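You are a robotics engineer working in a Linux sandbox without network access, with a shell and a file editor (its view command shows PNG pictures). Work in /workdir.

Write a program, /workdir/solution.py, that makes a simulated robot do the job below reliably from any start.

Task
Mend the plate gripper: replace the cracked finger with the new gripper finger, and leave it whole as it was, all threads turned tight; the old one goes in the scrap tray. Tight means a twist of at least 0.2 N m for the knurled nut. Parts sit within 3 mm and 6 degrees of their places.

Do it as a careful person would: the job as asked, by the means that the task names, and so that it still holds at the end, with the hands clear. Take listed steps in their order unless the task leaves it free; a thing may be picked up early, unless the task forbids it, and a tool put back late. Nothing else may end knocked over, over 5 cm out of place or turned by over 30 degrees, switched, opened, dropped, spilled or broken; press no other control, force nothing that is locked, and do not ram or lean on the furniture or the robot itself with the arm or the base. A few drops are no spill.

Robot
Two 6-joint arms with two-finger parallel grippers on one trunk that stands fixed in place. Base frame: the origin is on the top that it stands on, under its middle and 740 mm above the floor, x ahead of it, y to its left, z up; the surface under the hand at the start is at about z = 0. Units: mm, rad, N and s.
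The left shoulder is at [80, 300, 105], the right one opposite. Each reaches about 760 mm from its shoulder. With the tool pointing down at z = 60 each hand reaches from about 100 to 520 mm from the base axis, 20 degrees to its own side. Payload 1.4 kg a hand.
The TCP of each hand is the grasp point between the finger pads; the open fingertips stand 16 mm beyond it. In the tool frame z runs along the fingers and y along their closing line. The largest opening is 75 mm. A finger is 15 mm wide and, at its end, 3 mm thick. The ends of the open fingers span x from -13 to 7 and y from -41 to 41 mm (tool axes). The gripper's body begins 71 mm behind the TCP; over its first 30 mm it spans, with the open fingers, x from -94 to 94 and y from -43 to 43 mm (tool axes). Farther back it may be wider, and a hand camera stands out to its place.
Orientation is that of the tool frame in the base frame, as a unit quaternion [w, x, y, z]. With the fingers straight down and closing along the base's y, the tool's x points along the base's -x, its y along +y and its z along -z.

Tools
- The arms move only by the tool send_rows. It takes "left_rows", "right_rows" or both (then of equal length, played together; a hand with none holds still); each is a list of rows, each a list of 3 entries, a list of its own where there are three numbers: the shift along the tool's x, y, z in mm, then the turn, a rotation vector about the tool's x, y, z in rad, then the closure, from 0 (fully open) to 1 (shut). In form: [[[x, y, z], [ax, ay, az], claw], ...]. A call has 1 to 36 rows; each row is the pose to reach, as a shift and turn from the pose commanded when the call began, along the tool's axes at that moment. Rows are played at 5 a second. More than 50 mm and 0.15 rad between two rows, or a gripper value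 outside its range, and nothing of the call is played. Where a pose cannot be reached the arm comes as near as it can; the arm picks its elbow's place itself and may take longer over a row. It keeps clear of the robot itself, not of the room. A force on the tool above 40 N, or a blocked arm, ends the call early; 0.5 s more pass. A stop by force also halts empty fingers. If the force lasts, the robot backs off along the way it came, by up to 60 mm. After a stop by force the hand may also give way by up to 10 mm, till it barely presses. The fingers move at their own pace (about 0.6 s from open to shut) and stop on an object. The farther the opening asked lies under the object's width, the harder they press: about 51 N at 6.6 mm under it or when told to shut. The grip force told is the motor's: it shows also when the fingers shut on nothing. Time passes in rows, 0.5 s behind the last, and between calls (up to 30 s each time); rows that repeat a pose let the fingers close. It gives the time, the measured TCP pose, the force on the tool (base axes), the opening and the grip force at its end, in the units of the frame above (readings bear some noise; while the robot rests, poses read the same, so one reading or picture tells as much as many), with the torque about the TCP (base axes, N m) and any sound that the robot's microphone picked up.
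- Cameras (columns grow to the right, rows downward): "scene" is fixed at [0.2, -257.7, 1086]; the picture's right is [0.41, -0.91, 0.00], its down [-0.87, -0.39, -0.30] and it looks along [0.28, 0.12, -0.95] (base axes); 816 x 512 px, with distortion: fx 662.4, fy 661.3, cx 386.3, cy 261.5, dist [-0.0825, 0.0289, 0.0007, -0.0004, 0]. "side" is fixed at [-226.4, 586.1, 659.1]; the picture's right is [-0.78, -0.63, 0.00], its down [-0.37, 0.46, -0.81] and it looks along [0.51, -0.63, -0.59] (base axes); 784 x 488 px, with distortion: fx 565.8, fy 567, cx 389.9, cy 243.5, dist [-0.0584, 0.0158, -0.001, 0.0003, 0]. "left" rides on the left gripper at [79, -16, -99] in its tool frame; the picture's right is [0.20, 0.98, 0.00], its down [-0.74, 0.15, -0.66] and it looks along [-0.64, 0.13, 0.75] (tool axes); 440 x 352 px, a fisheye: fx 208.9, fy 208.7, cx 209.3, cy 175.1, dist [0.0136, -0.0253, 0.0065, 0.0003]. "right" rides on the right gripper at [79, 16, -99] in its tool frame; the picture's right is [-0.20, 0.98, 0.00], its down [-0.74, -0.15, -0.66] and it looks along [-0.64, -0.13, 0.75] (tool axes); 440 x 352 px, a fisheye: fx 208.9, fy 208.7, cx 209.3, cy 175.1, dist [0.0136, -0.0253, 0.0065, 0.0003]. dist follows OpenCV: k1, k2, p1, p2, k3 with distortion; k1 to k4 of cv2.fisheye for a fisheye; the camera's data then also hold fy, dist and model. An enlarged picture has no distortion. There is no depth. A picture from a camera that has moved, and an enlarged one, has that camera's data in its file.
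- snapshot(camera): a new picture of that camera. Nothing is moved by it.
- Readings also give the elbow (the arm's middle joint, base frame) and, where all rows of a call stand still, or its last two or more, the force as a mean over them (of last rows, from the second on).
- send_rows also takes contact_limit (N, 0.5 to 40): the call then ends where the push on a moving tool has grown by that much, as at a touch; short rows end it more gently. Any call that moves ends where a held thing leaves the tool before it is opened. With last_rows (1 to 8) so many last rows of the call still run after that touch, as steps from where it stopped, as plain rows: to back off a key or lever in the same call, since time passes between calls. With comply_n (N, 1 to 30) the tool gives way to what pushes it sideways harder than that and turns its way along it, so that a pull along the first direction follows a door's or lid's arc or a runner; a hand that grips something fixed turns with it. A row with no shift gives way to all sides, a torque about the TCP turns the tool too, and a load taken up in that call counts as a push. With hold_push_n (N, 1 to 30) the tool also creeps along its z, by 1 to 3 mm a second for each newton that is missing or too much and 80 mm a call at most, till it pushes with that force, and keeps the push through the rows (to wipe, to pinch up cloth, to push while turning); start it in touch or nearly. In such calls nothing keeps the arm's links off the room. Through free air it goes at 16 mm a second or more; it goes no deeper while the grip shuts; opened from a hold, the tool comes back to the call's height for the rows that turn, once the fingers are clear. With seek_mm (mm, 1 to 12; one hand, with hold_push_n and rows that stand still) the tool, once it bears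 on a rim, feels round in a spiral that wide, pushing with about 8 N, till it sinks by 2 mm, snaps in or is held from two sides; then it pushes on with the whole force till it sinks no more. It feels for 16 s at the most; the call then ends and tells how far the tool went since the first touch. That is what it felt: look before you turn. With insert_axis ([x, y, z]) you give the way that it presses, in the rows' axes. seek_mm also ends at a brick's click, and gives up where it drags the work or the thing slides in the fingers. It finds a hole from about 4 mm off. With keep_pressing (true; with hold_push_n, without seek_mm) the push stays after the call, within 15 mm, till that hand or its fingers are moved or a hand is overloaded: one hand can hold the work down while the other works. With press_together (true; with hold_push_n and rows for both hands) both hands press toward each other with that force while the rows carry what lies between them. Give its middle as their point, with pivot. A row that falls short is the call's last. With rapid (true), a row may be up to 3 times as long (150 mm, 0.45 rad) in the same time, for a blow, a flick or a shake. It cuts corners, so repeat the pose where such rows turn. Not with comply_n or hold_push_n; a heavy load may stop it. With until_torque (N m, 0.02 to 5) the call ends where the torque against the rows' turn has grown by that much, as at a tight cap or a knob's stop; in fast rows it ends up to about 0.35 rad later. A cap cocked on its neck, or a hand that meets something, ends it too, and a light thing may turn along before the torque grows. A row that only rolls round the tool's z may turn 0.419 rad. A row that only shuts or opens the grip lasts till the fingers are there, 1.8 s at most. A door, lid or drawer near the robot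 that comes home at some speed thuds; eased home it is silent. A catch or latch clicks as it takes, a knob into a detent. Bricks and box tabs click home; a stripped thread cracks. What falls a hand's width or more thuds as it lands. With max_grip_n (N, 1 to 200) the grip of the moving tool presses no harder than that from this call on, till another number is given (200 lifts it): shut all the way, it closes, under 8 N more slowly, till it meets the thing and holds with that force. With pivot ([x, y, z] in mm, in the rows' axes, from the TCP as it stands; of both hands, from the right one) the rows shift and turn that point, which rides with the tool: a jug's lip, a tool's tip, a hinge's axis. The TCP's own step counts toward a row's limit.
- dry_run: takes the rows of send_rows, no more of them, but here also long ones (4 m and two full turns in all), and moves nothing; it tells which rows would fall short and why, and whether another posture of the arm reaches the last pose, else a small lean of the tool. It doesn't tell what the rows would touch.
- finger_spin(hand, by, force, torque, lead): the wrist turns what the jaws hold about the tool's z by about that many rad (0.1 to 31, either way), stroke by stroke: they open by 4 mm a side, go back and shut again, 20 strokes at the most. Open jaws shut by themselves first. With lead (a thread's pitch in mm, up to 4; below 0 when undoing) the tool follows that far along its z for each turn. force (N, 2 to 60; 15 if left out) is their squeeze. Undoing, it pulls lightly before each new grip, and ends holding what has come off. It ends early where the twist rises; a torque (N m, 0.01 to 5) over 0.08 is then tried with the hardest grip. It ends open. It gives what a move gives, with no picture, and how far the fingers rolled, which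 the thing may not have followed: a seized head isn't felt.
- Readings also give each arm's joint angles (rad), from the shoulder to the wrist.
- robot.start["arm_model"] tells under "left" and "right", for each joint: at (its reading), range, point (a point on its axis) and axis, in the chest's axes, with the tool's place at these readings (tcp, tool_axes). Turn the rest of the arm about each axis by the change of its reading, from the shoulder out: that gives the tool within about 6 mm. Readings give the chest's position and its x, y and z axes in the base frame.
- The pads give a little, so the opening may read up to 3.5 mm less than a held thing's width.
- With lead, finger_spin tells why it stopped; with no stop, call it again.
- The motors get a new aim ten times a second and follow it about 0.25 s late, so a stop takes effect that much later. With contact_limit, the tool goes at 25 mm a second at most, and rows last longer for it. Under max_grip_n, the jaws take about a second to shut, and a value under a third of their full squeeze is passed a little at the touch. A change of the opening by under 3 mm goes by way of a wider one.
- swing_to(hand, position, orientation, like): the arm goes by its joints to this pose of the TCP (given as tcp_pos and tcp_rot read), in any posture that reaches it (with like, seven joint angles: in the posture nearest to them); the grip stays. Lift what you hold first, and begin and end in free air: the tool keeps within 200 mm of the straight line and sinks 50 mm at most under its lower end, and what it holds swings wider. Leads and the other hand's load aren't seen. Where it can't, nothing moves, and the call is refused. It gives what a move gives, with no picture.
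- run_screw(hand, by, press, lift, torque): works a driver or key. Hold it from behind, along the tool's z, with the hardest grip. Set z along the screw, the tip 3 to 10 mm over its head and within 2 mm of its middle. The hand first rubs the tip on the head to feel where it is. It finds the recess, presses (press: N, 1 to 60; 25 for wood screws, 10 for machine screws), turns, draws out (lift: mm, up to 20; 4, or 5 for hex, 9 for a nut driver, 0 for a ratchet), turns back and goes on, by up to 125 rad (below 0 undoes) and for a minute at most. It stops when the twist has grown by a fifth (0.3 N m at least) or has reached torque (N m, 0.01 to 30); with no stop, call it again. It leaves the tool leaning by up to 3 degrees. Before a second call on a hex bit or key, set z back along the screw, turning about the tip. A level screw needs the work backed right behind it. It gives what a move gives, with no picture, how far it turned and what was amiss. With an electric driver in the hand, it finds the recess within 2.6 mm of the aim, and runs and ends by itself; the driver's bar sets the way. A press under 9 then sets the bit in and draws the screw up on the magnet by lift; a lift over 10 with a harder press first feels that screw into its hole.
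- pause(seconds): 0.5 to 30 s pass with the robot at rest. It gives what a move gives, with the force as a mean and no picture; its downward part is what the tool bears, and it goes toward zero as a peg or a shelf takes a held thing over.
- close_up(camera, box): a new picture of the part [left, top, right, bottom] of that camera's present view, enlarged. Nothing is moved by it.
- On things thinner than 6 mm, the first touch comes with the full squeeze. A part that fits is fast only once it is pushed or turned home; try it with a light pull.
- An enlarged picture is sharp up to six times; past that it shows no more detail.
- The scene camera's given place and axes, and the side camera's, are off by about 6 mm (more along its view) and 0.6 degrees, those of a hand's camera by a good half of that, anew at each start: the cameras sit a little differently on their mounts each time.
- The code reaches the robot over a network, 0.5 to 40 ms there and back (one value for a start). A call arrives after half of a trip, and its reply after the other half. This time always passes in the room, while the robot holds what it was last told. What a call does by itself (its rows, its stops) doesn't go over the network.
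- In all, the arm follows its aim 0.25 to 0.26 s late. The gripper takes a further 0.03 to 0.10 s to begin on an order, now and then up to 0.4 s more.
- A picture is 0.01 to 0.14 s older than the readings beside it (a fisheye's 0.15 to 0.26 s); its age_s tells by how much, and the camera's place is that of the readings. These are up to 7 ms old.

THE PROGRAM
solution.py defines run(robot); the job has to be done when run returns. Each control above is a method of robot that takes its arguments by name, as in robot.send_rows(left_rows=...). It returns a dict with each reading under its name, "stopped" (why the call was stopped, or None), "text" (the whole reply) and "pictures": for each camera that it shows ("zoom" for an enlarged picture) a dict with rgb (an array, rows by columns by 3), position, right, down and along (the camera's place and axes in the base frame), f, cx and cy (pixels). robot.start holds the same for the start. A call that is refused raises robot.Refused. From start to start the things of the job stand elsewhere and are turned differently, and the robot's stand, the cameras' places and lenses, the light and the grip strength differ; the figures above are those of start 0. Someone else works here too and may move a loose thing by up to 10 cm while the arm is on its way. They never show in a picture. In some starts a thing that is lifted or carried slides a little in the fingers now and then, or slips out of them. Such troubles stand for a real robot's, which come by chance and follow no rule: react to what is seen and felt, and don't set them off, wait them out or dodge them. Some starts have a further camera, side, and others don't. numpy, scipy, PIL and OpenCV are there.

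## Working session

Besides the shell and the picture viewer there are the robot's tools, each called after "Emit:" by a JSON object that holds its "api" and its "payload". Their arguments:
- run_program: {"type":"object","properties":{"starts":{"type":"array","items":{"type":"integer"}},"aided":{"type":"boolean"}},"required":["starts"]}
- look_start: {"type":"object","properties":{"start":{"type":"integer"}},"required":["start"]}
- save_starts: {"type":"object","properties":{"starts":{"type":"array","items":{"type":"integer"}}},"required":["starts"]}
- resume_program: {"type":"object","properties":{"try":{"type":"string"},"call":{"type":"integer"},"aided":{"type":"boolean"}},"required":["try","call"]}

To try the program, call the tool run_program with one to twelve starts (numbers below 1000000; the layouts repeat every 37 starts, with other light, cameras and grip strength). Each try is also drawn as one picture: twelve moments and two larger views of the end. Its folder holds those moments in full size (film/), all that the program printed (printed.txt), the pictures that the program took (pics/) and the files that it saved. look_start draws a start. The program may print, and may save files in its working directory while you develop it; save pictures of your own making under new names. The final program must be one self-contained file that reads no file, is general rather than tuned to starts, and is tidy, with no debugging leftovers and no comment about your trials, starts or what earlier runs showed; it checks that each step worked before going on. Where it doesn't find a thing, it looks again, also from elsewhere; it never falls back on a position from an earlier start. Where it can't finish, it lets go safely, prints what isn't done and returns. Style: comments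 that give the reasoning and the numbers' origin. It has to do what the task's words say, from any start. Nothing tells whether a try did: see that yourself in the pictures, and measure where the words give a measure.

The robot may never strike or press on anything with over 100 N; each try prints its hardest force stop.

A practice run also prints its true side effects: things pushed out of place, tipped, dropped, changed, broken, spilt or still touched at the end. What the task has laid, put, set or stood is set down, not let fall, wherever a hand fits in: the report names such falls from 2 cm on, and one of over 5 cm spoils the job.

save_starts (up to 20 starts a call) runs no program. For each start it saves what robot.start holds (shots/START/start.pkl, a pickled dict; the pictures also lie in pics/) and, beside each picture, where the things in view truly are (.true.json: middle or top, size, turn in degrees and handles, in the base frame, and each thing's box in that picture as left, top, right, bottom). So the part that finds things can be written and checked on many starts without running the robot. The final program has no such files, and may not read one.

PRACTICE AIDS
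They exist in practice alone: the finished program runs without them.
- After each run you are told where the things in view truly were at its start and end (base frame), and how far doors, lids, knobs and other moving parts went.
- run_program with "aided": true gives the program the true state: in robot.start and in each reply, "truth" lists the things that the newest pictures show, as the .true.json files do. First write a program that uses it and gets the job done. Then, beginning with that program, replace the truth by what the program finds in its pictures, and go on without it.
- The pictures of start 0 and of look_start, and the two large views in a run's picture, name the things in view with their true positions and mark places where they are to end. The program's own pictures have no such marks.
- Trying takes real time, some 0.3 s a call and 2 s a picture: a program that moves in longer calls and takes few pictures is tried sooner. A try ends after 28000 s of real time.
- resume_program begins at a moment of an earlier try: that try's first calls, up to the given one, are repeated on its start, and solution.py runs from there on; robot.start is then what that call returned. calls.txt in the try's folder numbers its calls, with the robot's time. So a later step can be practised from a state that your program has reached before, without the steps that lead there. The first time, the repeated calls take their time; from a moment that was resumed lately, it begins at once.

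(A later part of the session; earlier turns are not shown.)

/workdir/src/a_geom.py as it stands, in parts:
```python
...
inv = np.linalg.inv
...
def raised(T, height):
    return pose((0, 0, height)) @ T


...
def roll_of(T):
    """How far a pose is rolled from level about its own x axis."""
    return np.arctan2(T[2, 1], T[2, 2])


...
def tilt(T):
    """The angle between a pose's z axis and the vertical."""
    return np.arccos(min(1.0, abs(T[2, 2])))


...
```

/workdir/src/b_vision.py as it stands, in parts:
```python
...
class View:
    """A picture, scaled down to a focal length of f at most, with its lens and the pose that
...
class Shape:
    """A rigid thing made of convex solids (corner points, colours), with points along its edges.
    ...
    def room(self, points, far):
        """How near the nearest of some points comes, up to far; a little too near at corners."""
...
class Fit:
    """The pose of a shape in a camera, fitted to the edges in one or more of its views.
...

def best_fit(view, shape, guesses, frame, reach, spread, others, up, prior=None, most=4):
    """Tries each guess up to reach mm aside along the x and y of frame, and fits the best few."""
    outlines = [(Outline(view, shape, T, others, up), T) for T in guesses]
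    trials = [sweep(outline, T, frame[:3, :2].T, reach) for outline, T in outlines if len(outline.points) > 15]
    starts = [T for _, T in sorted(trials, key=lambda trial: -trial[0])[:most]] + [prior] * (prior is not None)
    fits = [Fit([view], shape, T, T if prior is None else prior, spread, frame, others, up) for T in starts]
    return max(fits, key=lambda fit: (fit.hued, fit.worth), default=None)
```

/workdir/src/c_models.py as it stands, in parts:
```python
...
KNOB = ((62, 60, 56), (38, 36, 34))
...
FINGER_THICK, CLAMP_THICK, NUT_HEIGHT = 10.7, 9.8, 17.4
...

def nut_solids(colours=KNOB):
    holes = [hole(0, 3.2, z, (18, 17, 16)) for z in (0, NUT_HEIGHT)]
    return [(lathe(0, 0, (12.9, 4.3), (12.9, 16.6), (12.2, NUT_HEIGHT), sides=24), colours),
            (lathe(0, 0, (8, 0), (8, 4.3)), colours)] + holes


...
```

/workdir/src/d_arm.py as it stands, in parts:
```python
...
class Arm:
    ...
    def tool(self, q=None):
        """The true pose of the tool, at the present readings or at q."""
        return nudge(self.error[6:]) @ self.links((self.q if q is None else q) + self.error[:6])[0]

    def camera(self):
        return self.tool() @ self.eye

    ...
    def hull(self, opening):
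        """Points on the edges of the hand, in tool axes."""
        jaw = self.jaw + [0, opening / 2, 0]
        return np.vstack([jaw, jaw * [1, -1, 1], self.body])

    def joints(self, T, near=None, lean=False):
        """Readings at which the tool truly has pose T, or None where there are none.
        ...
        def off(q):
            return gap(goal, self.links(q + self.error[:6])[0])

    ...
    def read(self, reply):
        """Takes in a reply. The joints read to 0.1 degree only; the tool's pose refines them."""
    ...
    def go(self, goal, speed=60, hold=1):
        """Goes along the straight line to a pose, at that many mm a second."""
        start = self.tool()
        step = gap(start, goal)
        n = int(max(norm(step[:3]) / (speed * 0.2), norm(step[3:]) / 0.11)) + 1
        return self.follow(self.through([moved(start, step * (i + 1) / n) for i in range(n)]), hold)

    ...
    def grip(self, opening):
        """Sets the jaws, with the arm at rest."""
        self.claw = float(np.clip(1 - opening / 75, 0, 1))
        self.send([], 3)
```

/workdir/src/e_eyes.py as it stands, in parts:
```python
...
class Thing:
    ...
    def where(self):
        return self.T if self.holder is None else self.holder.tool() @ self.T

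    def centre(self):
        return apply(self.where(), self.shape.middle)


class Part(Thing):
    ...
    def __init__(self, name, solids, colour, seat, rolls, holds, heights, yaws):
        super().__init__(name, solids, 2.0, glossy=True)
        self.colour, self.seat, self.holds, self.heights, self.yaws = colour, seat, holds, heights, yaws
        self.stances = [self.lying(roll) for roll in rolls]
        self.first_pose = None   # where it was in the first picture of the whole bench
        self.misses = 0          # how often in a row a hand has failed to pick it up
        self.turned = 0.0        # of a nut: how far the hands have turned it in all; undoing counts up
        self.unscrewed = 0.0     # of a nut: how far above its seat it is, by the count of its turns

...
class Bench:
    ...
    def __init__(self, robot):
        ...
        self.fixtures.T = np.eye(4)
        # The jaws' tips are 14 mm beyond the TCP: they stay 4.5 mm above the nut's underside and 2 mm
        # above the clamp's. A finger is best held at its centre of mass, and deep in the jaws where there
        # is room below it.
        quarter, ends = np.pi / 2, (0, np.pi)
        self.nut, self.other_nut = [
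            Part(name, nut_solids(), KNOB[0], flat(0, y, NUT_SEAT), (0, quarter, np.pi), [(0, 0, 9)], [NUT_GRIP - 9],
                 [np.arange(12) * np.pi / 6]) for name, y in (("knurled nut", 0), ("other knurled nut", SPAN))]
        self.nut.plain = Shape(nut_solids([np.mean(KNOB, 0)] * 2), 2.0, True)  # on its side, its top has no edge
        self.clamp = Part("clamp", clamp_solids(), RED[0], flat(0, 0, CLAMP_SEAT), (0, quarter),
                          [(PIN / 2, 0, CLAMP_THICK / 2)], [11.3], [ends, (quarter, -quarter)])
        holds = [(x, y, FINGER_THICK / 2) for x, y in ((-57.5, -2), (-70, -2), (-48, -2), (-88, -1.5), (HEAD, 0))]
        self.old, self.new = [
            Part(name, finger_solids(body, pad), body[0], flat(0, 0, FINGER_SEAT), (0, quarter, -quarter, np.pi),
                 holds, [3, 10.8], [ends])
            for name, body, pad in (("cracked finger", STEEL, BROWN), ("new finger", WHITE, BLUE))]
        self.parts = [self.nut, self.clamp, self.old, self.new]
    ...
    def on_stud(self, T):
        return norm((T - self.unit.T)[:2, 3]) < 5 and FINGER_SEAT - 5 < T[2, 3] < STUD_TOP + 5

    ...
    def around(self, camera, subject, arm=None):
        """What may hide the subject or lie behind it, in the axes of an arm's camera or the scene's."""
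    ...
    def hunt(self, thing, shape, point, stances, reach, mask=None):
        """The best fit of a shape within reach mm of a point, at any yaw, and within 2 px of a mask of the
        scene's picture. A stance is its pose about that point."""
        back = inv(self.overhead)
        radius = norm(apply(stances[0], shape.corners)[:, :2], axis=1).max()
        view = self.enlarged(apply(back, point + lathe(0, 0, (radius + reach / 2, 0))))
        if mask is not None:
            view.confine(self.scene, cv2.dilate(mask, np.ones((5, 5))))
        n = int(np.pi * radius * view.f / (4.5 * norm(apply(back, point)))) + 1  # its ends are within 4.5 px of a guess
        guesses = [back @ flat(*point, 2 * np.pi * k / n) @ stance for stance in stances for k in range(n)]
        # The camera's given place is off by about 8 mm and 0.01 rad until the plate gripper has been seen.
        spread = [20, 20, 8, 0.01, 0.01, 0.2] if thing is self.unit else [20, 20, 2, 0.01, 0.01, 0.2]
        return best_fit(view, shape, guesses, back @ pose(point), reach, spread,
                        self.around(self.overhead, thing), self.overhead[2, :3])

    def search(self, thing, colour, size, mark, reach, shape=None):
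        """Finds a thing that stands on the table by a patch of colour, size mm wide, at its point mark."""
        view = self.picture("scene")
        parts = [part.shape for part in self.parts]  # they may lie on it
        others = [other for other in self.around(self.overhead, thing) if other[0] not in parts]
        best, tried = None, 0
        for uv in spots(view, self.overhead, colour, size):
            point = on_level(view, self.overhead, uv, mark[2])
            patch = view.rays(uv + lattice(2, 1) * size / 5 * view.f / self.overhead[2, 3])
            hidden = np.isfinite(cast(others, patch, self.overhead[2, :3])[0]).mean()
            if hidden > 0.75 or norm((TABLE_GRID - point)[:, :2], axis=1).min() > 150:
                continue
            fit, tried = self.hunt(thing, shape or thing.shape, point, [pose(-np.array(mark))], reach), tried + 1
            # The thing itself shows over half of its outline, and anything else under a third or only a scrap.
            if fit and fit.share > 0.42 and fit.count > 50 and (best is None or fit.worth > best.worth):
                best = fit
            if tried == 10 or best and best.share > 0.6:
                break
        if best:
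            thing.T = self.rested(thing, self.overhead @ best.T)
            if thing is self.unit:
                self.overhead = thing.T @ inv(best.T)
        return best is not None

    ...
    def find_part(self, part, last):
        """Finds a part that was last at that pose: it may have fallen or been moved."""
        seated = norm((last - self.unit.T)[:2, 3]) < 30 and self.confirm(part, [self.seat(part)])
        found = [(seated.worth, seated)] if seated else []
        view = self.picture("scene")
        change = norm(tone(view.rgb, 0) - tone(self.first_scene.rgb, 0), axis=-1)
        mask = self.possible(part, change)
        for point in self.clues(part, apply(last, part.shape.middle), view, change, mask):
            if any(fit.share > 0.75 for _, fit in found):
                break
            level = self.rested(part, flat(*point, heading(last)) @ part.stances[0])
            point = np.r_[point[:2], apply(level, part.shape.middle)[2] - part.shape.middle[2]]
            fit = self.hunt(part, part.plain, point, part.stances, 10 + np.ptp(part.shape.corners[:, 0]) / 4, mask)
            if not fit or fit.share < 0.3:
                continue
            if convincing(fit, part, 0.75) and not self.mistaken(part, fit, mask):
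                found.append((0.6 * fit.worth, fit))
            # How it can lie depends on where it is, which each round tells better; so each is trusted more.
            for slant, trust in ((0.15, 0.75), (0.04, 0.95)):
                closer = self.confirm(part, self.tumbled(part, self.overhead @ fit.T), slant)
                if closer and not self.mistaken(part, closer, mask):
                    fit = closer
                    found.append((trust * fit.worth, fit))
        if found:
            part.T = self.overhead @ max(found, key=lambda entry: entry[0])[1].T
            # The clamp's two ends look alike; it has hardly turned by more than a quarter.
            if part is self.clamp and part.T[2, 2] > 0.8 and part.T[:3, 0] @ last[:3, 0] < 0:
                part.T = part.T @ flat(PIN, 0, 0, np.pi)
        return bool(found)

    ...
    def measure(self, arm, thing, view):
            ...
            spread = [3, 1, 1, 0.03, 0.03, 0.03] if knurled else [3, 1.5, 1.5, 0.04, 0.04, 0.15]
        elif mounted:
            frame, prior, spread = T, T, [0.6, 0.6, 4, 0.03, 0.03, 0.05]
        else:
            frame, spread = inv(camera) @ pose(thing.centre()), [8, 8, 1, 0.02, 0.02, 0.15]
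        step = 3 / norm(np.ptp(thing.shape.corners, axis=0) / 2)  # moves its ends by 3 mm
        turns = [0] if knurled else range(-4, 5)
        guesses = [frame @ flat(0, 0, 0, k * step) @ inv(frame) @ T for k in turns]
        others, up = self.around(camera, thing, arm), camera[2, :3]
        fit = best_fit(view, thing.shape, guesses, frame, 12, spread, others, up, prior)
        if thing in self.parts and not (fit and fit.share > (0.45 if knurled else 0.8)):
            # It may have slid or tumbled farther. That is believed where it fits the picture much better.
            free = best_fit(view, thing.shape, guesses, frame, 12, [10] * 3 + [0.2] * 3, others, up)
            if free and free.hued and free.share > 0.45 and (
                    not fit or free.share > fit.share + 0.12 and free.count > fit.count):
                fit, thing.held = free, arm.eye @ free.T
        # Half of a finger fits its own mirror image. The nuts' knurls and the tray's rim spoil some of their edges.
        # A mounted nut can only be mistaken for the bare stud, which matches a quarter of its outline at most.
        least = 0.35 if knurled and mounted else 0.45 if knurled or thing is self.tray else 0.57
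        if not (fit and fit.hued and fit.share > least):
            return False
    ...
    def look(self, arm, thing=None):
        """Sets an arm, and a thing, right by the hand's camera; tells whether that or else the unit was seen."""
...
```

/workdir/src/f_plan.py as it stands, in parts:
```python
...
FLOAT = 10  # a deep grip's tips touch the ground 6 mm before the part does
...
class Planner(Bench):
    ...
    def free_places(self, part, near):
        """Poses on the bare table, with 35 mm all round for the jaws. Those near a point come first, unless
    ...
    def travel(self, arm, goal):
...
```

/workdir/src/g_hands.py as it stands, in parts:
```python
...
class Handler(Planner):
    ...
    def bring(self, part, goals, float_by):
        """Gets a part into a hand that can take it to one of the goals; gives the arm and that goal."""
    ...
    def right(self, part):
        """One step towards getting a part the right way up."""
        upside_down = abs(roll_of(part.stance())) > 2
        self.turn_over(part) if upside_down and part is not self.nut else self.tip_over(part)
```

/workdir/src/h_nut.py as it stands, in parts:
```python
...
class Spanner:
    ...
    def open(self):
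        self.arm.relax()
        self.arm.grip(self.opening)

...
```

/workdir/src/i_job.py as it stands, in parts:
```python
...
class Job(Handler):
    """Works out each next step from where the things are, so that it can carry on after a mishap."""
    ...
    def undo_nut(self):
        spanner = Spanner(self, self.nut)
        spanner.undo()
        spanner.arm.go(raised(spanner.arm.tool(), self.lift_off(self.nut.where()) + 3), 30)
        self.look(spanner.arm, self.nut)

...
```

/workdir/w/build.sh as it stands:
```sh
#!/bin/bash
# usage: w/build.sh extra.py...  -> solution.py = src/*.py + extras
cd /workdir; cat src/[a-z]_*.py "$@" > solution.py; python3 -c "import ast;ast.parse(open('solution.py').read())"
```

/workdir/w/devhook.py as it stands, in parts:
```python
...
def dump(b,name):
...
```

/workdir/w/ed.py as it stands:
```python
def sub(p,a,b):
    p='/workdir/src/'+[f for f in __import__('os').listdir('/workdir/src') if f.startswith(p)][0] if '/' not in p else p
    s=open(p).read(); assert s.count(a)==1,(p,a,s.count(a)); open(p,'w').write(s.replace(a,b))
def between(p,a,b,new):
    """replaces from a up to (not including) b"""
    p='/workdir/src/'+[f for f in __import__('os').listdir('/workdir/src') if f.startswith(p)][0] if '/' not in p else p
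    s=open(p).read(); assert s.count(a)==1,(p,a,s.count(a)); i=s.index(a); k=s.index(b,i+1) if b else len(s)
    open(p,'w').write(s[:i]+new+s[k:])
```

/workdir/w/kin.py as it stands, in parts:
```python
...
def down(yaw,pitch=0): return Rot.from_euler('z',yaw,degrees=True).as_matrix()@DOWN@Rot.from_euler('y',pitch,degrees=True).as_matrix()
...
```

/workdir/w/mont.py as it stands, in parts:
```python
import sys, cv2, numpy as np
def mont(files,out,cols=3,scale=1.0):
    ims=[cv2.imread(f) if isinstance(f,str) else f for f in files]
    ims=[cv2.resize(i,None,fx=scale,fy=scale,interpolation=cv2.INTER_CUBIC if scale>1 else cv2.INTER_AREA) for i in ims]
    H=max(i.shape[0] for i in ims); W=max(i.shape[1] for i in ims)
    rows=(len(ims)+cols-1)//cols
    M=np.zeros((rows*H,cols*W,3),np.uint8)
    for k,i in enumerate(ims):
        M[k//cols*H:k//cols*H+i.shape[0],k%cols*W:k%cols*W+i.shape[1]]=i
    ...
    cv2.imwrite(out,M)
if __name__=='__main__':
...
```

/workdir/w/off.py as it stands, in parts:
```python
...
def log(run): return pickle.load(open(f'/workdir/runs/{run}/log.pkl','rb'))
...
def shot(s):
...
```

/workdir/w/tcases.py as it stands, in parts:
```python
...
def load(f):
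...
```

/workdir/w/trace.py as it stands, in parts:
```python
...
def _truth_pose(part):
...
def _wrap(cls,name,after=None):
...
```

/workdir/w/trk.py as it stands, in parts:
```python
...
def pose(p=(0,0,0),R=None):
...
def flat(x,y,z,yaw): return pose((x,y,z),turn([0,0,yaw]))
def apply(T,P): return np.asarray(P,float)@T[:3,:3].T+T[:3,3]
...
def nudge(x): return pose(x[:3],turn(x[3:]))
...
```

View /workdir/w/a.png

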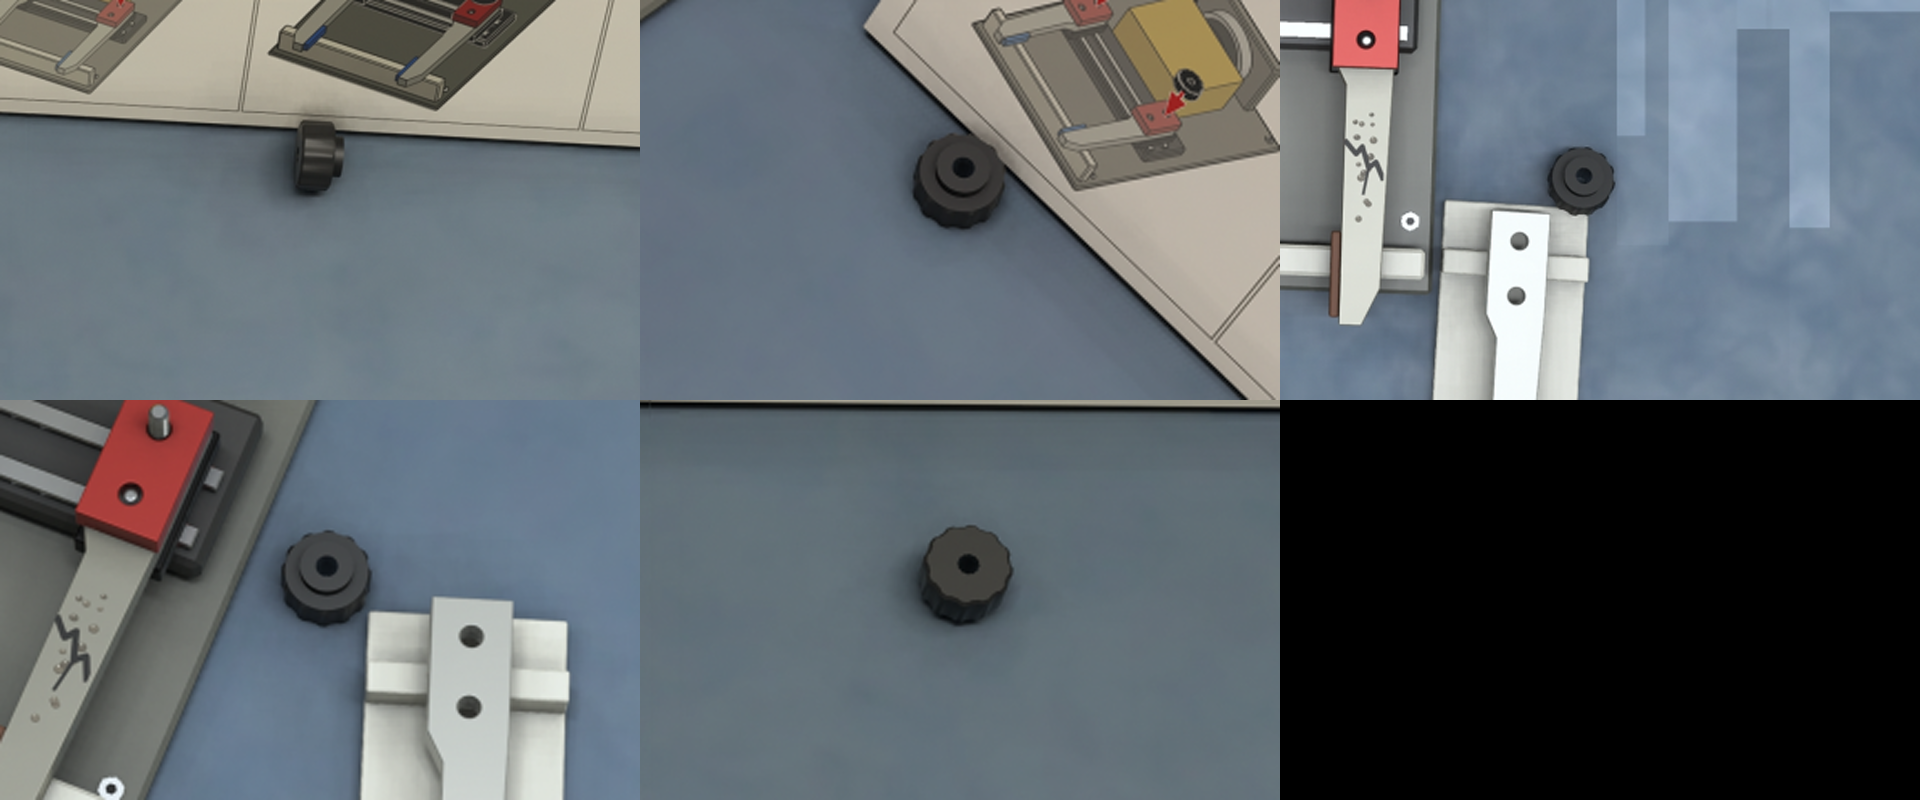

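```bash
cd /workdir && cat > w/e1.py <<'E'
exec(open('/workdir/w/ed.py').read())
sub('c_','def nut_solids(colours=KNOB):','def nut_solids(drum=KNOB):')
sub('c_','sides=24), colours),','sides=24), drum),')
sub('c_','(8, 4.3)), colours)] + holes','(8, 4.3)), KNOB)] + holes')
sub('e_','Shape(nut_solids([np.mean(KNOB, 0)] * 2), 2.0, True)  # on its side, its top has no edge','Shape(nut_solids([KNOB[1]] * 2), 2.0, True)  # a lying drum has no edge between top and side')
between('e_','        guesses = [back @ flat(*point, 2 * np.pi * k / n)','    def search(','''        places = [back @ flat(*point, 2 * np.pi * k / n) for k in range(n)]
        # The camera's given place is off by about 8 mm and 0.01 rad until the plate gripper has been seen.
        spread = [20, 20, 8, 0.01, 0.01, 0.2] if thing is self.unit else [20, 20, 2, 0.01, 0.01, 0.2]
        others, up = self.around(self.overhead, thing), self.overhead[2, :3]
        return best_of(best_fit(view, shape, [T @ stance for T in places], places[0], reach, spread, others, up)
                       for stance in stances)

''')
sub('b_','''    fits = [Fit([view], shape, T, T if prior is None else prior, spread, frame, others, up) for T in starts]
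    return max(fits, key=lambda fit: (fit.hued, fit.worth), default=None)
''','''    return best_of(Fit([view], shape, T, T if prior is None else prior, spread, frame, others, up) for T in starts)
''')
sub('b_','def best_fit(','''def best_of(fits):
    return max(filter(None, fits), key=lambda fit: (fit.hued, fit.worth), default=None)


def best_fit(''')
E
python3 w/e1.py; (python3 w/tcases.py 0 nut > w/o1.txt &  python3 w/tcases.py 0 finger > w/o2.txt; python3 w/tcases.py 0 clamp > w/o3.txt; wait); cat w/o1.txt w/o2.txt w/o3.txt
```

```text
058_start1024 knu ([485.0, -309.0, 13.0], 52, -152) ['0.53/55'] 20s | was  True [ 486 -31211] [-1415 -78] [476 -313 14] 166 90
058_start1024 knu ([485.0, -309.0, 13.0], 52, -152) ['0.52/54'] 17s | was  False False [476 -313 14] 166 90
058_start1024 knu ([485.0, -309.0, 13.0], -128, 152) ['0.53/55'] 18s | was  True [ 486 -31211] [ 1515 101] [476 -313 14] 166 90
058_start1030 knu ([452.0, -127.0, 9.0], -156, 180) ['0.76/92'] 22s | was  True [ 451 -1279] [78 -160-1] [460 -141 9] 107 180
058_start1030 knu ([452.0, -127.0, 9.0], -51, 179) ['0.76/93'] 2s | was  True [ 450 -1289] [-112] [460 -141 9] 107 180
058_start1039 knu ([526.0, 173.0, 9.0], 103, -179) ['0.69/72'] 19s | was  True [527 17011] [7-20 -131] [534 173 11] 20 168
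058_start1043 knu ([224.0, -89.0, 13.0], 148, 91) ['0.76/51'] 9s | was  False False [240 -86 14] -32 90
058_start1043 knu ([224.0, -89.0, 13.0], 148, 91) ['0.78/53'] 9s | was  False False [240 -86 14] -32 90
058_start1043 knu ([224.0, -89.0, 13.0], 147, 90) ['0.76/50'] 9s | was  False False [240 -86 14] -32 90
058_start1047 knu ([206.0, -165.0, 9.0], -152, -10) ['0.90/77'] 16s | was  True [ 206 -1669] [4-0 130] [205 -168 9] -111 180
058_start1050 knu ([354.0, -330.0, 9.0], 129, 0) ['0.72/63'] 17s | was  True [ 353 -3309] [ -00 -74] [359 -336 9] 130 0
058_start1053 knu ([293.0, -172.0, 10.0], 75, 14) ['0.90/78'] 15s | was  True [ 294 -1729] [ 11 78] [311 -165 9] 3 180
058_start1057 knu False [] 19s | was  False False [218 -42 65] -90 0
058_start1057 knu False [] 18s | was  False False [218 -42 65] -90 0
058_start1057 knu False [] 17s | was  False False [218 -42 65] -90 0
055_start22 new ([264.0, -224.0, 21.0], -1, 0) ['0.90/282'] 10s | was  True [ 264 -22321] [-00 -1] [275 -216 23] -90 0
058_start1047 cra ([228.0, 66.0, 57.0], 12, -25) ['0.76/222'] 11s | was  True [2306554] [-25 -119] [234 65 40] -78 23
058_start1047 cra ([266.0, 158.0, 4.0], 0, -180) ['0.95/265'] 10s | was  True [266 1584] [-180-0-1] [264 157 6] 90 180
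058_start1050 cra ([253.0, -57.0, 36.0], 0, -1) ['0.85/234'] 10s | was  True [253 -5736] [-15 -0] [259 -63 37] -91 5
058_start1050 cra ([252.0, -43.0, 36.0], -14, -1) ['0.89/247'] 10s | was  True [252 -4336] [ -05 -14] [259 -49 38] -104 5
058_start1050 new ([223.0, -163.0, 19.0], -6, -11) ['0.96/275'] 10s | was  True [ 225 -16116] [ 3 -9 -5] [230 -167 18] -95 11
058_start1053 cra ([398.0, 151.0, 5.0], -81, 0) ['0.93/317'] 19s | was  True [397 1515] [00 -81] [257 -108 42] -90 0
058_start1053 cra ([385.0, 138.0, 4.0], -103, 180) ['0.93/305'] 9s | was  True [385 1374] [ 112 -140-1] [257 -108 42] -90 0
058_start1053 new ([241.0, -232.0, 20.0], 18, 1) ['0.94/151'] 10s | was  True [ 241 -23220] [ 10 18] [246 -232 23] -72 0
058_start1039 cla ([399.0, 37.0, 20.0], -27, 90) ['0.89/62'] 2s | was  True [3993720] [ 27 111 113] [406 38 19] 63 90
058_start1047 cla ([263.0, -93.0, 6.0], 23, 0) [] 1s | was  True [263 -935] [ 00 23] [261 -95 5] 113 180
058_start1050 cla ([326.0, -241.0, 5.0], -77, 1) ['0.94/161'] 9s | was  True [ 326 -2415] [1-0 -77] [332 -247 5] 13 180
058_start1053 cla ([234.0, -185.0, 7.0], 76, -2) [] 14s | was  True [ 234 -1857] [-43 76] [307 -108 52] -90 0
```

```bash
cd /workdir && cat > w/cases2.py <<'E'
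# hand-camera pictures of the nut on the table
import sys,re,pickle,glob,numpy as np
out=[]
for d in sorted(sum([glob.glob('/workdir/runs/'+a+'*/log.pkl') for a in sys.argv[2:]],[])):
    L=pickle.load(open(d,'rb')); n=0
    for l in open(d.replace('log.pkl','trace.txt')):
        m=re.search(r'fit\d+ \[(\d+)\] measure knurled nut',l)
        if not m: continue
        i=max(k for k in range(int(m[1])+1) if L[k][0]=='close_up'); r=L[i][2]
        if '_things' not in r: continue
        T=dict(r['_things'])['knurled nut']; side=L[i][1]['camera']; a=r['_arms'][side=='left']
        if T[2,3]<30 and a[2]>30 and not any(o['run']==d and o['i']==i for o in out):
            tr=[t for t in r.get('truth',[]) if t['name']=='knurled nut' and t['centre'][2]<40]
            out.append(dict(run=d,i=i,pic=r['pictures']['zoom'],side=side,arm=a,things=r['_things'],truth=tr)); n+=1
    print(d.split('/')[-2],n,end='; ',flush=True)
pickle.dump(out,open(sys.argv[1],'wb'))
E
time python3 w/cases2.py w/nut_up.pkl 040 041 042 043 044 045 046 047 048 054 055
cat > w/t71.py <<'E'
import sys
exec(open('/workdir/w/off.py').read())
class R: Refused=RuntimeError; start=shot(0)
j=Job(R); nut=j.nut; rows=[]; ims=[]
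for c in pickle.load(open(sys.argv[1],'rb')):
    arm=j.arms[c['side']=='left']; tool,arm.eye,arm.opening=c['arm']; camera=tool@arm.eye
    W=dict(c['things'])
    for t in j.things:
        if t.name in W and t is not j.fixtures: t.T=W[t.name]
    T=inv(camera)@nut.T; view=View(c['pic'],apply(T,nut.shape.corners)[:,2].mean()/0.5)
    frame,spread=inv(camera)@pose(nut.centre()),[8,8,1,.02,.02,.15]; others,up=j.around(camera,nut,arm),camera[2,:3]
    fs=[best_fit(view,sh,[G],frame,12,spread,others,up) for sh in (nut.shape,nut.plain) for G in (T,T@nudge([0,0,NUT_HEIGHT,np.pi,0,0]))]
    if not all(fs): continue
    rows.append([f.share for f in fs]+[f.worth for f in fs])
    odd=fs[1].worth>0.6*fs[0].worth or fs[3].worth>0.6*fs[2].worth or len(sys.argv)>2
    if odd:
        print(c['run'].split('/')[-2],c['i'],'roll %.0f'%np.degrees(roll_of(nut.T)),[t['tilt'] for t in c['truth']],' '.join('%.2f/%d'%(f.share,f.count) for f in fs))
rows=np.array(rows); print(len(rows)); print(np.percentile(rows,[0,5,50,95,100],axis=0))
E
python3 w/t71.py w/nut_up.pkl
```

```text
040_start61 0; 042_start111 0; 042_start112 0; 042_start113 0; 042_start114 0; 042_start115 0; 042_start116 0; 042_start117 0; 042_start119 0; 042_start120 0; 042_start121 0; 042_start122 0; 043_start114 0; 043_start124 0; 043_start125 0; 043_start126 0; 043_start127 0; 043_start128 0; 043_start129 0; 043_start130 0; 043_start131 0; 043_start132 0; 043_start151 0; 043_start188 0; 055_start1024 0; 055_start1030 0; 055_start2 0; 055_start22 0; 055_start5 0; 055_start9 0; 0
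real	0m1.782s
user	0m0.234s
sys	0m0.392s
Traceback (most recent call last):
  File "/workdir/w/t71.py", line 18, in <module>
    rows=np.array(rows); print(len(rows)); print(np.percentile(rows,[0,5,50,95,100],axis=0))
                                                 ~~~~~~~~~~~~~^^^^^^^^^^^^^^^^^^^^^^^^^^^^^
IndexError: index -1 is out of bounds for axis 0 with size 0
```

```bash
cd /workdir && ls -laL runs/*/log.pkl 2>&1 | awk '{printf "%s:%dM ", $9, $5/1e6}' | sed 's#runs/##g; s#/log.pkl##g'; echo; ls runs/057_start1054/pics | wc -l; ls runs/056_start1039/pics | wc -l; grep -c "measure knurled" runs/055*/trace.txt runs/043_start124/trace.txt; cat w/x3[5-8].py | head -120
```

```text
005_start0:4M 006_start0:34M 006_start5:34M 007_start0:9M 010_start0:13M 011_start0:7M 012_start0:7M 013_start0:4M 014_start0:15M 015_start0:10M 016_start0:19M 017_start0:14M 017_start33:18M 018_start33:15M 019_start33:17M 020_start33:20M 021_start33:13M 022_start33:20M 023_start33:12M 025_start16:1M 026_start16:31M 027_start3:8M 028_start5:27M 031_start21:27M 031_start36:29M 032_start0:28M 032_start11:28M 032_start18:27M 032_start22:28M 032_start27:23M 032_start35:28M 033_start0:3M 034_start2:25M 037_start2:21M 037_start28:34M 040_start61:27M 042_start111:17M 042_start112:17M 042_start113:17M 042_start114:18M 042_start115:17M 042_start116:17M 042_start117:17M 042_start119:17M 042_start120:17M 042_start121:17M 042_start122:17M 043_start114:23M 043_start124:17M 043_start125:17M 043_start126:17M 043_start127:17M 043_start128:17M 043_start129:17M 043_start130:17M 043_start131:17M 043_start132:17M 043_start151:17M 043_start188:17M 051_start1000:19M 051_start1001:19M 051_start1002:19M 051_start1005:19M 051_start1010:19M 051_start139:19M 051_start142:19M 051_start151:19M 055_start1024:33M 055_start1030:33M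 055_start2:33M 055_start22:38M 055_start5:33M 055_start9:33M 058_start1024:168M 058_start1030:106M 058_start1039:92M 058_start1043:429M 058_start1047:134M 058_start1050:135M 058_start1053:157M 058_start1057:369M 
214
0
runs/055_start1024/trace.txt:0
runs/055_start1030/trace.txt:0
runs/055_start2/trace.txt:0
runs/055_start22/trace.txt:0
runs/055_start5/trace.txt:0
runs/055_start9/trace.txt:0
runs/043_start124/trace.txt:0

# ---- experiment: A/B of lower
_new_lower=Handler.lower
def _old_lower(self, arm, part, seat, top, aim, enough):
    allowance = np.zeros(6)
    for attempt in range(5):
        for height in [top + 3, aim][attempt == 0:]:
            arm.go(moved(raised(seat, height - seat[2, 3]), allowance) @ inv(part.T), 20)
        if attempt:
            arm.rock(0.06)
        self.look(arm, part)
        at = part.where()
        if at[2, 3] < enough:
            return True
        if abs(at[2, 3] - top) < 9:
            ray = at[:3, 3] - arm.camera()[:3, 3]
            at = pose(ray * (np.clip(at[2, 3], top, top + 2) - at[2, 3]) / ray[2]) @ at
            part.T = part.held = inv(arm.tool()) @ at
        allowance = np.clip(allowance + 0.7 * gap(at, seat) * [1, 1, 0, 0, 0, 1], -4, 4)
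    return False
_K=[0]
def _lower(self,*a): 
    print('VARIANT',"C"); return _new_lower(self,*a)
Handler.lower=_lower
def _step(self):
    if not self.nut.holder and self.on_stud(self.nut.T): self.undo_nut()
    elif not self.on_table(self.nut): self.set_aside(self.nut)
    elif self.robot.clock>1000: return False
    elif not self.on_table(self.clamp): self.set_aside(self.clamp)
    else:
        _K[0]+=1; self.fitted=[]; self.put_on(self.clamp)
    return True
Job.step=_step

def _only(self):
    self.survey()
    sp=Spanner(self,self.other_nut); sp.approach(sp.high)
    a=[sp.tighten(TIGHT+.15,.4)]+[sp.feel(sp.yaw()-0.05) for _ in range(3)]
    sp.leave(); self.note='fr %.2f '%sp.friction+' '.join('%.2f'%x for x in a)
Job.work=_only
Job.undone=lambda s:[s.note]

# dev: the first look of every expect counts as failed, so that the side looks get exercised
_look0=Bench.look; _exp0=Handler.expect; _FAIL=[0]; _CNT=[0,0,0]
def _look(self,arm,thing=None):
    if _FAIL[0]:
        _FAIL[0]-=1; arm.read(self.robot.pause(seconds=0.5)); return False
    return _look0(self,arm,thing)
def _exp(self,arm,thing=None):
    _CNT[0]+=1; _FAIL[0]=1+(_CNT[0]%4==0)*0; t0=self.robot.clock
    try:
        _exp0(self,arm,thing); print('  side ok',getattr(thing,'name','unit'),'%.0fs'%(self.robot.clock-t0))
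    except Lost:
        _CNT[1]+=1; print('  side FAILED',getattr(thing,'name','unit')); _FAIL[0]=0
        if not _look0(self,arm,thing): raise
    finally: _FAIL[0]=0
Bench.look=_look; Handler.expect=_exp
CAP=2500

# dev: survey + other nut only; the first grip is treated as a miss, the second as a slip after one step
_cg0=Spanner.check_grip; _K=[0]
def _cg(self):
    _K[0]+=1
    if _K[0] in (1,4):
        self.leave(); raise Lost()
    _cg0(self)
Spanner.check_grip=_cg
def _step(self):
    if not self.tried_other: self.check_other_nut(); return True
    return False
Job.step=_step
Job.undone=lambda s:['other tight %s turned %.2f'%(s.other_nut in s.tight,s.other_nut.turned)]ls: cannot access 'runs/056_start1039/pics': No such file or directory
```

```bash
cd /workdir && rm runs/058_*/log.pkl; cat > w/e1.py <<'E'
exec(open('/workdir/w/ed.py').read())
sub('e_','''        self.misses = 0  ''','''        self.strayed = False     # whether it had to be searched for, and may lie any way up
        self.misses = 0  ''')
sub('e_','''            part.T = self.overhead @ max(found, key=lambda entry: entry[0])[1].T
''','''            part.T, part.strayed = self.overhead @ max(found, key=lambda entry: entry[0])[1].T, True
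''')
sub('e_','''            for slant, trust in ((0.15, 0.75), (0.04, 0.95)):
''','''            # The nut is kept level: aslant, it looks the same from above as upside down.
            for slant, trust in [(0.02, 0.95)] if part is self.nut else [(0.15, 0.75), (0.04, 0.95)]:
''')
sub('e_','''        others, up = self.around(camera, thing, arm), camera[2, :3]
        fit = best_fit(view, thing.shape, guesses, frame, 12, spread, others, up, prior)
''','''        shape = thing.shape if tilt(thing.where()) < 0.5 else thing.plain
        if knurled and thing.strayed and prior is None:  # this slanting view tells best which end is up
            shape, guesses = thing.plain, [T, T @ nudge([0, 0, NUT_HEIGHT, np.pi, 0, 0])]
        others, up = self.around(camera, thing, arm), camera[2, :3]
        fit = best_fit(view, shape, guesses, frame, 12, spread, others, up, prior)
''')
sub('e_','free = best_fit(view, thing.shape, guesses','free = best_fit(view, shape, guesses')
E
python3 w/e1.py; grep -n "def tilt" -A4 src/a_geom.py; grep -n "def roll_of" -A4 src/a_geom.py; python3 w/tcases.py 0 nut | grep -v 1057
cat > w/x40.py <<'E'

# nut drop experiment: drop it on the bare table, find it, right it, pick it up, again
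CAP=1150
_R=[]
def _step(self):
    nut=self.nut
    if not _R: _R.append(np.random.default_rng(int(abs(self.robot.start['left_tcp_pos'][0]*1000+self.robot.start['right_tcp_pos'][2]*10))%100000))
    RNG=_R[0]
    if not nut.holder and self.on_stud(nut.T): self.undo_nut()
    elif nut.stance() is not nut.stances[0]: self.right(nut)
    elif self.robot.clock>900: return False
    else:
        arm,goal=self.bring(nut,list(islice(self.free_places(nut,nut.centre()),300)),FLOAT)
        self.travel(arm,raised(goal@inv(nut.T),RNG.uniform(25,45))); self.look(arm,nut)
        print('HELD truth',_truth_pose(nut))
        for _ in range(6):
            T=arm.tool()@nudge([0,0,0,RNG.uniform(-0.7,0.7),RNG.uniform(-.4,.4),0])
            pts=apply(T,np.vstack([arm.hull(50),apply(nut.T,nut.shape.points[::3])]))
            if arm.joints(T,arm.q) is not None and min(self.room(pts),pts[:,2].min())>8:
                arm.go(T); break
        print('DROP',nut.name,'from',nut.centre().round())
        arm.grip(arm.opening+25); arm.go(raised(arm.tool(),25)); arm.grip(0)
    return True
Job.step=_step
Job.undone=lambda s:['x40']
_wrap(Job,'measure',lambda s,r,arm,th,*a:(r,'held' if th.holder else '',round(np.degrees(tilt(th.where()))),_truth_pose(th)))
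E
w/build.sh w/devhook.py w/trace.py w/x40.py
```

```text
108:def tilt(T):
109-    """The angle between a pose's z axis and the vertical."""
110-    return np.arccos(min(1.0, abs(T[2, 2])))
111-
112-
99:def roll_of(T):
100-    """How far a pose is rolled from level about its own x axis."""
101-    return np.arctan2(T[2, 1], T[2, 2])
102-
103-
058_start1024 knu ([485.0, -309.0, 13.0], 52, -151) ['0.53/55'] 14s | was  True [ 486 -31211] [-1415 -78] [476 -313 14] 166 90
058_start1024 knu ([485.0, -309.0, 13.0], -127, 151) ['0.50/53'] 13s | was  False False [476 -313 14] 166 90
058_start1024 knu ([485.0, -309.0, 13.0], -128, 151) ['0.53/55'] 14s | was  True [ 486 -31211] [ 1515 101] [476 -313 14] 166 90
058_start1030 knu ([452.0, -127.0, 9.0], -156, 180) ['0.76/92'] 15s | was  True [ 451 -1279] [78 -160-1] [460 -141 9] 107 180
058_start1030 knu ([452.0, -127.0, 9.0], 129, -180) ['0.76/92'] 1s | was  True [ 450 -1289] [-112] [460 -141 9] 107 180
058_start1039 knu ([526.0, 173.0, 9.0], -77, 180) ['0.69/72'] 14s | was  True [527 17011] [7-20 -131] [534 173 11] 20 168
058_start1043 knu ([224.0, -89.0, 13.0], 147, 90) ['0.74/49'] 14s | was  False False [240 -86 14] -32 90
058_start1043 knu ([224.0, -89.0, 13.0], 147, 90) ['0.76/50'] 5s | was  False False [240 -86 14] -32 90
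058_start1043 knu ([224.0, -89.0, 13.0], 147, 90) ['0.74/49'] 5s | was  False False [240 -86 14] -32 90
058_start1047 knu ([207.0, -167.0, 9.0], 30, -180) ['0.75/88'] 10s | was  True [ 206 -1669] [4-0 130] [205 -168 9] -111 180
058_start1050 knu ([354.0, -330.0, 9.0], 128, 0) ['0.69/60'] 11s | was  True [ 353 -3309] [ -00 -74] [359 -336 9] 130 0
058_start1053 knu ([296.0, -172.0, 9.0], 72, -180) ['0.73/88'] 10s | was  True [ 294 -1729] [ 11 78] [311 -165 9] 3 180
```

Emit:
{"api": "run_program", "payload": {"starts": [1043,1047,1050,1053,1039,1030], "aided": true}}

```text
start 1043: the program ran to its end; ended at 908 s after 810 calls; force stops 0; side effects: none; picture: runs/059_start1043/film.png
truly, at the start (base frame, mm): gripper finger middle [207.0, 108.0, 42.0], turned 90.0 degrees; finger clamp middle [257.0, 108.0, 52.0], turned -90.0 degrees; gripper finger middle [256.0, -156.0, 23.0], turned -118.0 degrees; finger clamp middle [257.0, -8.0, 52.0], turned -90.0 degrees; knurled nut middle [268.0, 108.0, 65.0], turned -90.0 degrees; knurled nut middle [268.0, -8.0, 65.0], turned -90.0 degrees; cracked finger middle [207.0, -8.0, 42.0], turned -90.0 degrees; scrap top [320.0, 293.0, 4.0], turned -90.0 degrees; scrap tray middle [320.0, 293.0, 15.0], turned -90.0 degrees; leaflet middle [529.0, -182.0, 133.0], turned -103.0 degrees; spares rest middle [258.0, -157.0, 9.0], turned -118.0 degrees
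truly, at the end (base frame, mm): gripper finger middle [207.0, 108.0, 42.0], turned 90.0 degrees; finger clamp middle [257.0, 108.0, 52.0], turned -90.0 degrees; gripper finger middle [256.0, -156.0, 23.0], turned -118.0 degrees; finger clamp middle [257.0, -8.0, 52.0], turned -90.0 degrees; knurled nut middle [268.0, 108.0, 65.0], turned -90.0 degrees; knurled nut middle [-15.0, -454.0, 14.0], turned -173.0 degrees; cracked finger middle [206.0, -8.0, 42.0], turned -90.0 degrees; scrap top [320.0, 293.0, 4.0], turned -90.0 degrees; scrap tray middle [320.0, 293.0, 15.0], turned -90.0 degrees; spares rest middle [258.0, -157.0, 9.0], turned -118.0 degrees
Not done: x40

start 1047: the program ran to its end; ended at 1018 s after 750 calls; force stops 0; side effects: none; picture: runs/059_start1047/film.png
truly, at the start (base frame, mm): gripper finger middle [207.0, 108.0, 42.0], turned 90.0 degrees; finger clamp middle [257.0, 108.0, 52.0], turned -90.0 degrees; gripper finger middle [114.0, -94.0, 23.0], turned -94.0 degrees; finger clamp middle [257.0, -8.0, 52.0], turned -90.0 degrees; knurled nut middle [268.0, 108.0, 65.0], turned -90.0 degrees; knurled nut middle [268.0, -8.0, 65.0], turned -90.0 degrees; cracked finger middle [207.0, -8.0, 42.0], turned -90.0 degrees; scrap top [265.0, 225.0, 4.0], turned -92.0 degrees; leaflet middle [532.0, -112.0, 133.0], turned -103.0 degrees; scrap tray middle [265.0, 225.0, 15.0], turned -92.0 degrees; spares rest middle [116.0, -95.0, 9.0], turned -94.0 degrees
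truly, at the end (base frame, mm): gripper finger middle [207.0, 108.0, 42.0], turned 90.0 degrees; finger clamp middle [257.0, 108.0, 52.0], turned -90.0 degrees; gripper finger middle [113.0, -94.0, 23.0], turned -94.0 degrees; finger clamp middle [257.0, -8.0, 52.0], turned -90.0 degrees; knurled nut middle [268.0, 108.0, 65.0], turned -90.0 degrees; knurled nut middle [-38.0, -518.0, 14.0], turned -132.0 degrees; cracked finger middle [206.0, -8.0, 42.0], turned -90.0 degrees; scrap top [265.0, 225.0, 4.0], turned -92.0 degrees; scrap tray middle [265.0, 225.0, 15.0], turned -92.0 degrees; spares rest middle [116.0, -95.0, 9.0], turned -94.0 degrees
Not done: x40

start 1050: the program ran to its end; ended at 963 s after 812 calls; force stops 0; side effects: none; picture: runs/059_start1050/film.png
truly, at the start (base frame, mm): gripper finger middle [257.0, 8.0, 42.0], turned 90.0 degrees; finger clamp middle [307.0, 8.0, 52.0], turned -90.0 degrees; gripper finger middle [220.0, -202.0, 23.0], turned -71.0 degrees; finger clamp middle [307.0, -108.0, 52.0], turned -90.0 degrees; knurled nut middle [318.0, 8.0, 65.0], turned -90.0 degrees; knurled nut middle [318.0, -108.0, 65.0], turned -90.0 degrees; cracked finger middle [257.0, -108.0, 42.0], turned -90.0 degrees; scrap top [216.0, 136.0, 4.0], turned -84.0 degrees; leaflet middle [516.0, -355.0, 133.0], turned -87.0 degrees; spares rest middle [221.0, -202.0, 9.0], turned -71.0 degrees; scrap tray middle [216.0, 136.0, 15.0], turned -84.0 degrees
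truly, at the end (base frame, mm): gripper finger middle [257.0, 8.0, 42.0], turned 90.0 degrees; finger clamp middle [307.0, 8.0, 52.0], turned -90.0 degrees; gripper finger middle [214.0, -198.0, 23.0], turned -71.0 degrees; finger clamp middle [307.0, -108.0, 52.0], turned -90.0 degrees; knurled nut middle [318.0, 8.0, 65.0], turned -90.0 degrees; knurled nut middle [404.0, -263.0, 13.0], turned 180.0 degrees; cracked finger middle [256.0, -108.0, 42.0], turned -90.0 degrees; scrap top [216.0, 136.0, 4.0], turned -84.0 degrees; spares rest middle [216.0, -198.0, 9.0], turned -69.0 degrees; scrap tray middle [216.0, 136.0, 15.0], turned -84.0 degrees; leaflet middle [516.0, -355.0, 133.0], turned -87.0 degrees
Not done: x40

start 1053: the program ran to its end; ended at 966 s after 666 calls; force stops 0; side effects: pg nut1 on the floor; picture: runs/059_start1053/film.png
truly, at the start (base frame, mm): gripper finger middle [257.0, 8.0, 42.0], turned 90.0 degrees; finger clamp middle [307.0, 8.0, 52.0], turned -90.0 degrees; gripper finger middle [244.0, -233.0, 23.0], turned -71.0 degrees; finger clamp middle [307.0, -108.0, 52.0], turned -90.0 degrees; knurled nut middle [318.0, 8.0, 65.0], turned -90.0 degrees; knurled nut middle [318.0, -108.0, 65.0], turned -90.0 degrees; cracked finger middle [257.0, -108.0, 42.0], turned -90.0 degrees; scrap top [230.0, 171.0, 4.0], turned -125.0 degrees; leaflet middle [581.0, -366.0, 133.0], turned -86.0 degrees; spares rest middle [245.0, -232.0, 9.0], turned -71.0 degrees; scrap tray middle [230.0, 171.0, 15.0], turned -125.0 degrees
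truly, at the end (base frame, mm): gripper finger middle [257.0, 8.0, 42.0], turned 90.0 degrees; finger clamp middle [307.0, 8.0, 52.0], turned -90.0 degrees; gripper finger middle [231.0, -228.0, 23.0], turned -45.0 degrees; finger clamp middle [307.0, -108.0, 52.0], turned -90.0 degrees; knurled nut middle [318.0, 8.0, 65.0], turned -90.0 degrees; knurled nut middle [909.0, 456.0, -726.0], turned 32.0 degrees; cracked finger middle [257.0, -108.0, 42.0], turned -90.0 degrees; scrap top [230.0, 171.0, 4.0], turned -125.0 degrees; spares rest middle [221.0, -224.0, 9.0], turned -66.0 degrees; scrap tray middle [230.0, 171.0, 15.0], turned -125.0 degrees
Not done: x40

start 1039: the program ran to its end; ended at 956 s after 799 calls; force stops 0; side effects: none; picture: runs/059_start1039/film.png
truly, at the start (base frame, mm): gripper finger middle [379.0, 34.0, 42.0], turned -135.0 degrees; finger clamp middle [343.0, 70.0, 52.0], turned 45.0 degrees; gripper finger middle [576.0, 91.0, 23.0], turned 43.0 degrees; finger clamp middle [425.0, 152.0, 52.0], turned 45.0 degrees; knurled nut middle [335.0, 78.0, 65.0], turned 45.0 degrees; knurled nut middle [417.0, 160.0, 65.0], turned 45.0 degrees; cracked finger middle [461.0, 116.0, 42.0], turned 45.0 degrees; scrap top [218.0, 27.0, 4.0], turned 62.0 degrees; leaflet middle [453.0, 511.0, 133.0], turned 32.0 degrees; spares rest middle [575.0, 92.0, 9.0], turned 43.0 degrees; scrap tray middle [218.0, 27.0, 15.0], turned 62.0 degrees
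truly, at the end (base frame, mm): gripper finger middle [379.0, 34.0, 42.0], turned -135.0 degrees; finger clamp middle [343.0, 70.0, 52.0], turned 45.0 degrees; gripper finger middle [576.0, 91.0, 23.0], turned 43.0 degrees; finger clamp middle [425.0, 152.0, 52.0], turned 45.0 degrees; knurled nut middle [335.0, 78.0, 65.0], turned 45.0 degrees; knurled nut middle [388.0, -275.0, 14.0], turned 86.0 degrees; cracked finger middle [461.0, 116.0, 42.0], turned 45.0 degrees; scrap top [215.0, 28.0, 4.0], turned 62.0 degrees; leaflet middle [453.0, 511.0, 133.0], turned 32.0 degrees; scrap tray middle [215.0, 28.0, 15.0], turned 62.0 degrees; spares rest middle [575.0, 92.0, 9.0], turned 43.0 degrees
Not done: x40

start 1030: the program ran to its end; ended at 953 s after 661 calls; force stops 0; side effects: none; picture: runs/059_start1030/film.png
truly, at the start (base frame, mm): gripper finger middle [257.0, 108.0, 42.0], turned 90.0 degrees; finger clamp middle [307.0, 108.0, 52.0], turned -90.0 degrees; gripper finger middle [235.0, -153.0, 23.0], turned -57.0 degrees; finger clamp middle [307.0, -8.0, 52.0], turned -90.0 degrees; knurled nut middle [318.0, 108.0, 65.0], turned -90.0 degrees; knurled nut middle [318.0, -8.0, 65.0], turned -90.0 degrees; cracked finger middle [257.0, -8.0, 42.0], turned -90.0 degrees; scrap top [302.0, 242.0, 4.0], turned -52.0 degrees; scrap tray middle [302.0, 242.0, 15.0], turned -52.0 degrees; leaflet middle [582.0, -287.0, 133.0], turned -86.0 degrees; spares rest middle [236.0, -152.0, 9.0], turned -57.0 degrees
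truly, at the end (base frame, mm): gripper finger middle [257.0, 108.0, 42.0], turned 90.0 degrees; finger clamp middle [307.0, 108.0, 52.0], turned -90.0 degrees; gripper finger middle [213.0, -153.0, 23.0], turned -37.0 degrees; finger clamp middle [307.0, -8.0, 52.0], turned -90.0 degrees; knurled nut middle [318.0, 108.0, 65.0], turned -90.0 degrees; knurled nut middle [313.0, -202.0, 14.0], turned 33.0 degrees; cracked finger middle [256.0, -8.0, 42.0], turned -90.0 degrees; scrap top [302.0, 242.0, 4.0], turned -52.0 degrees; scrap tray middle [302.0, 242.0, 15.0], turned -52.0 degrees; spares rest middle [225.0, -147.0, 9.0], turned -50.0 degrees
Not done: x40
```

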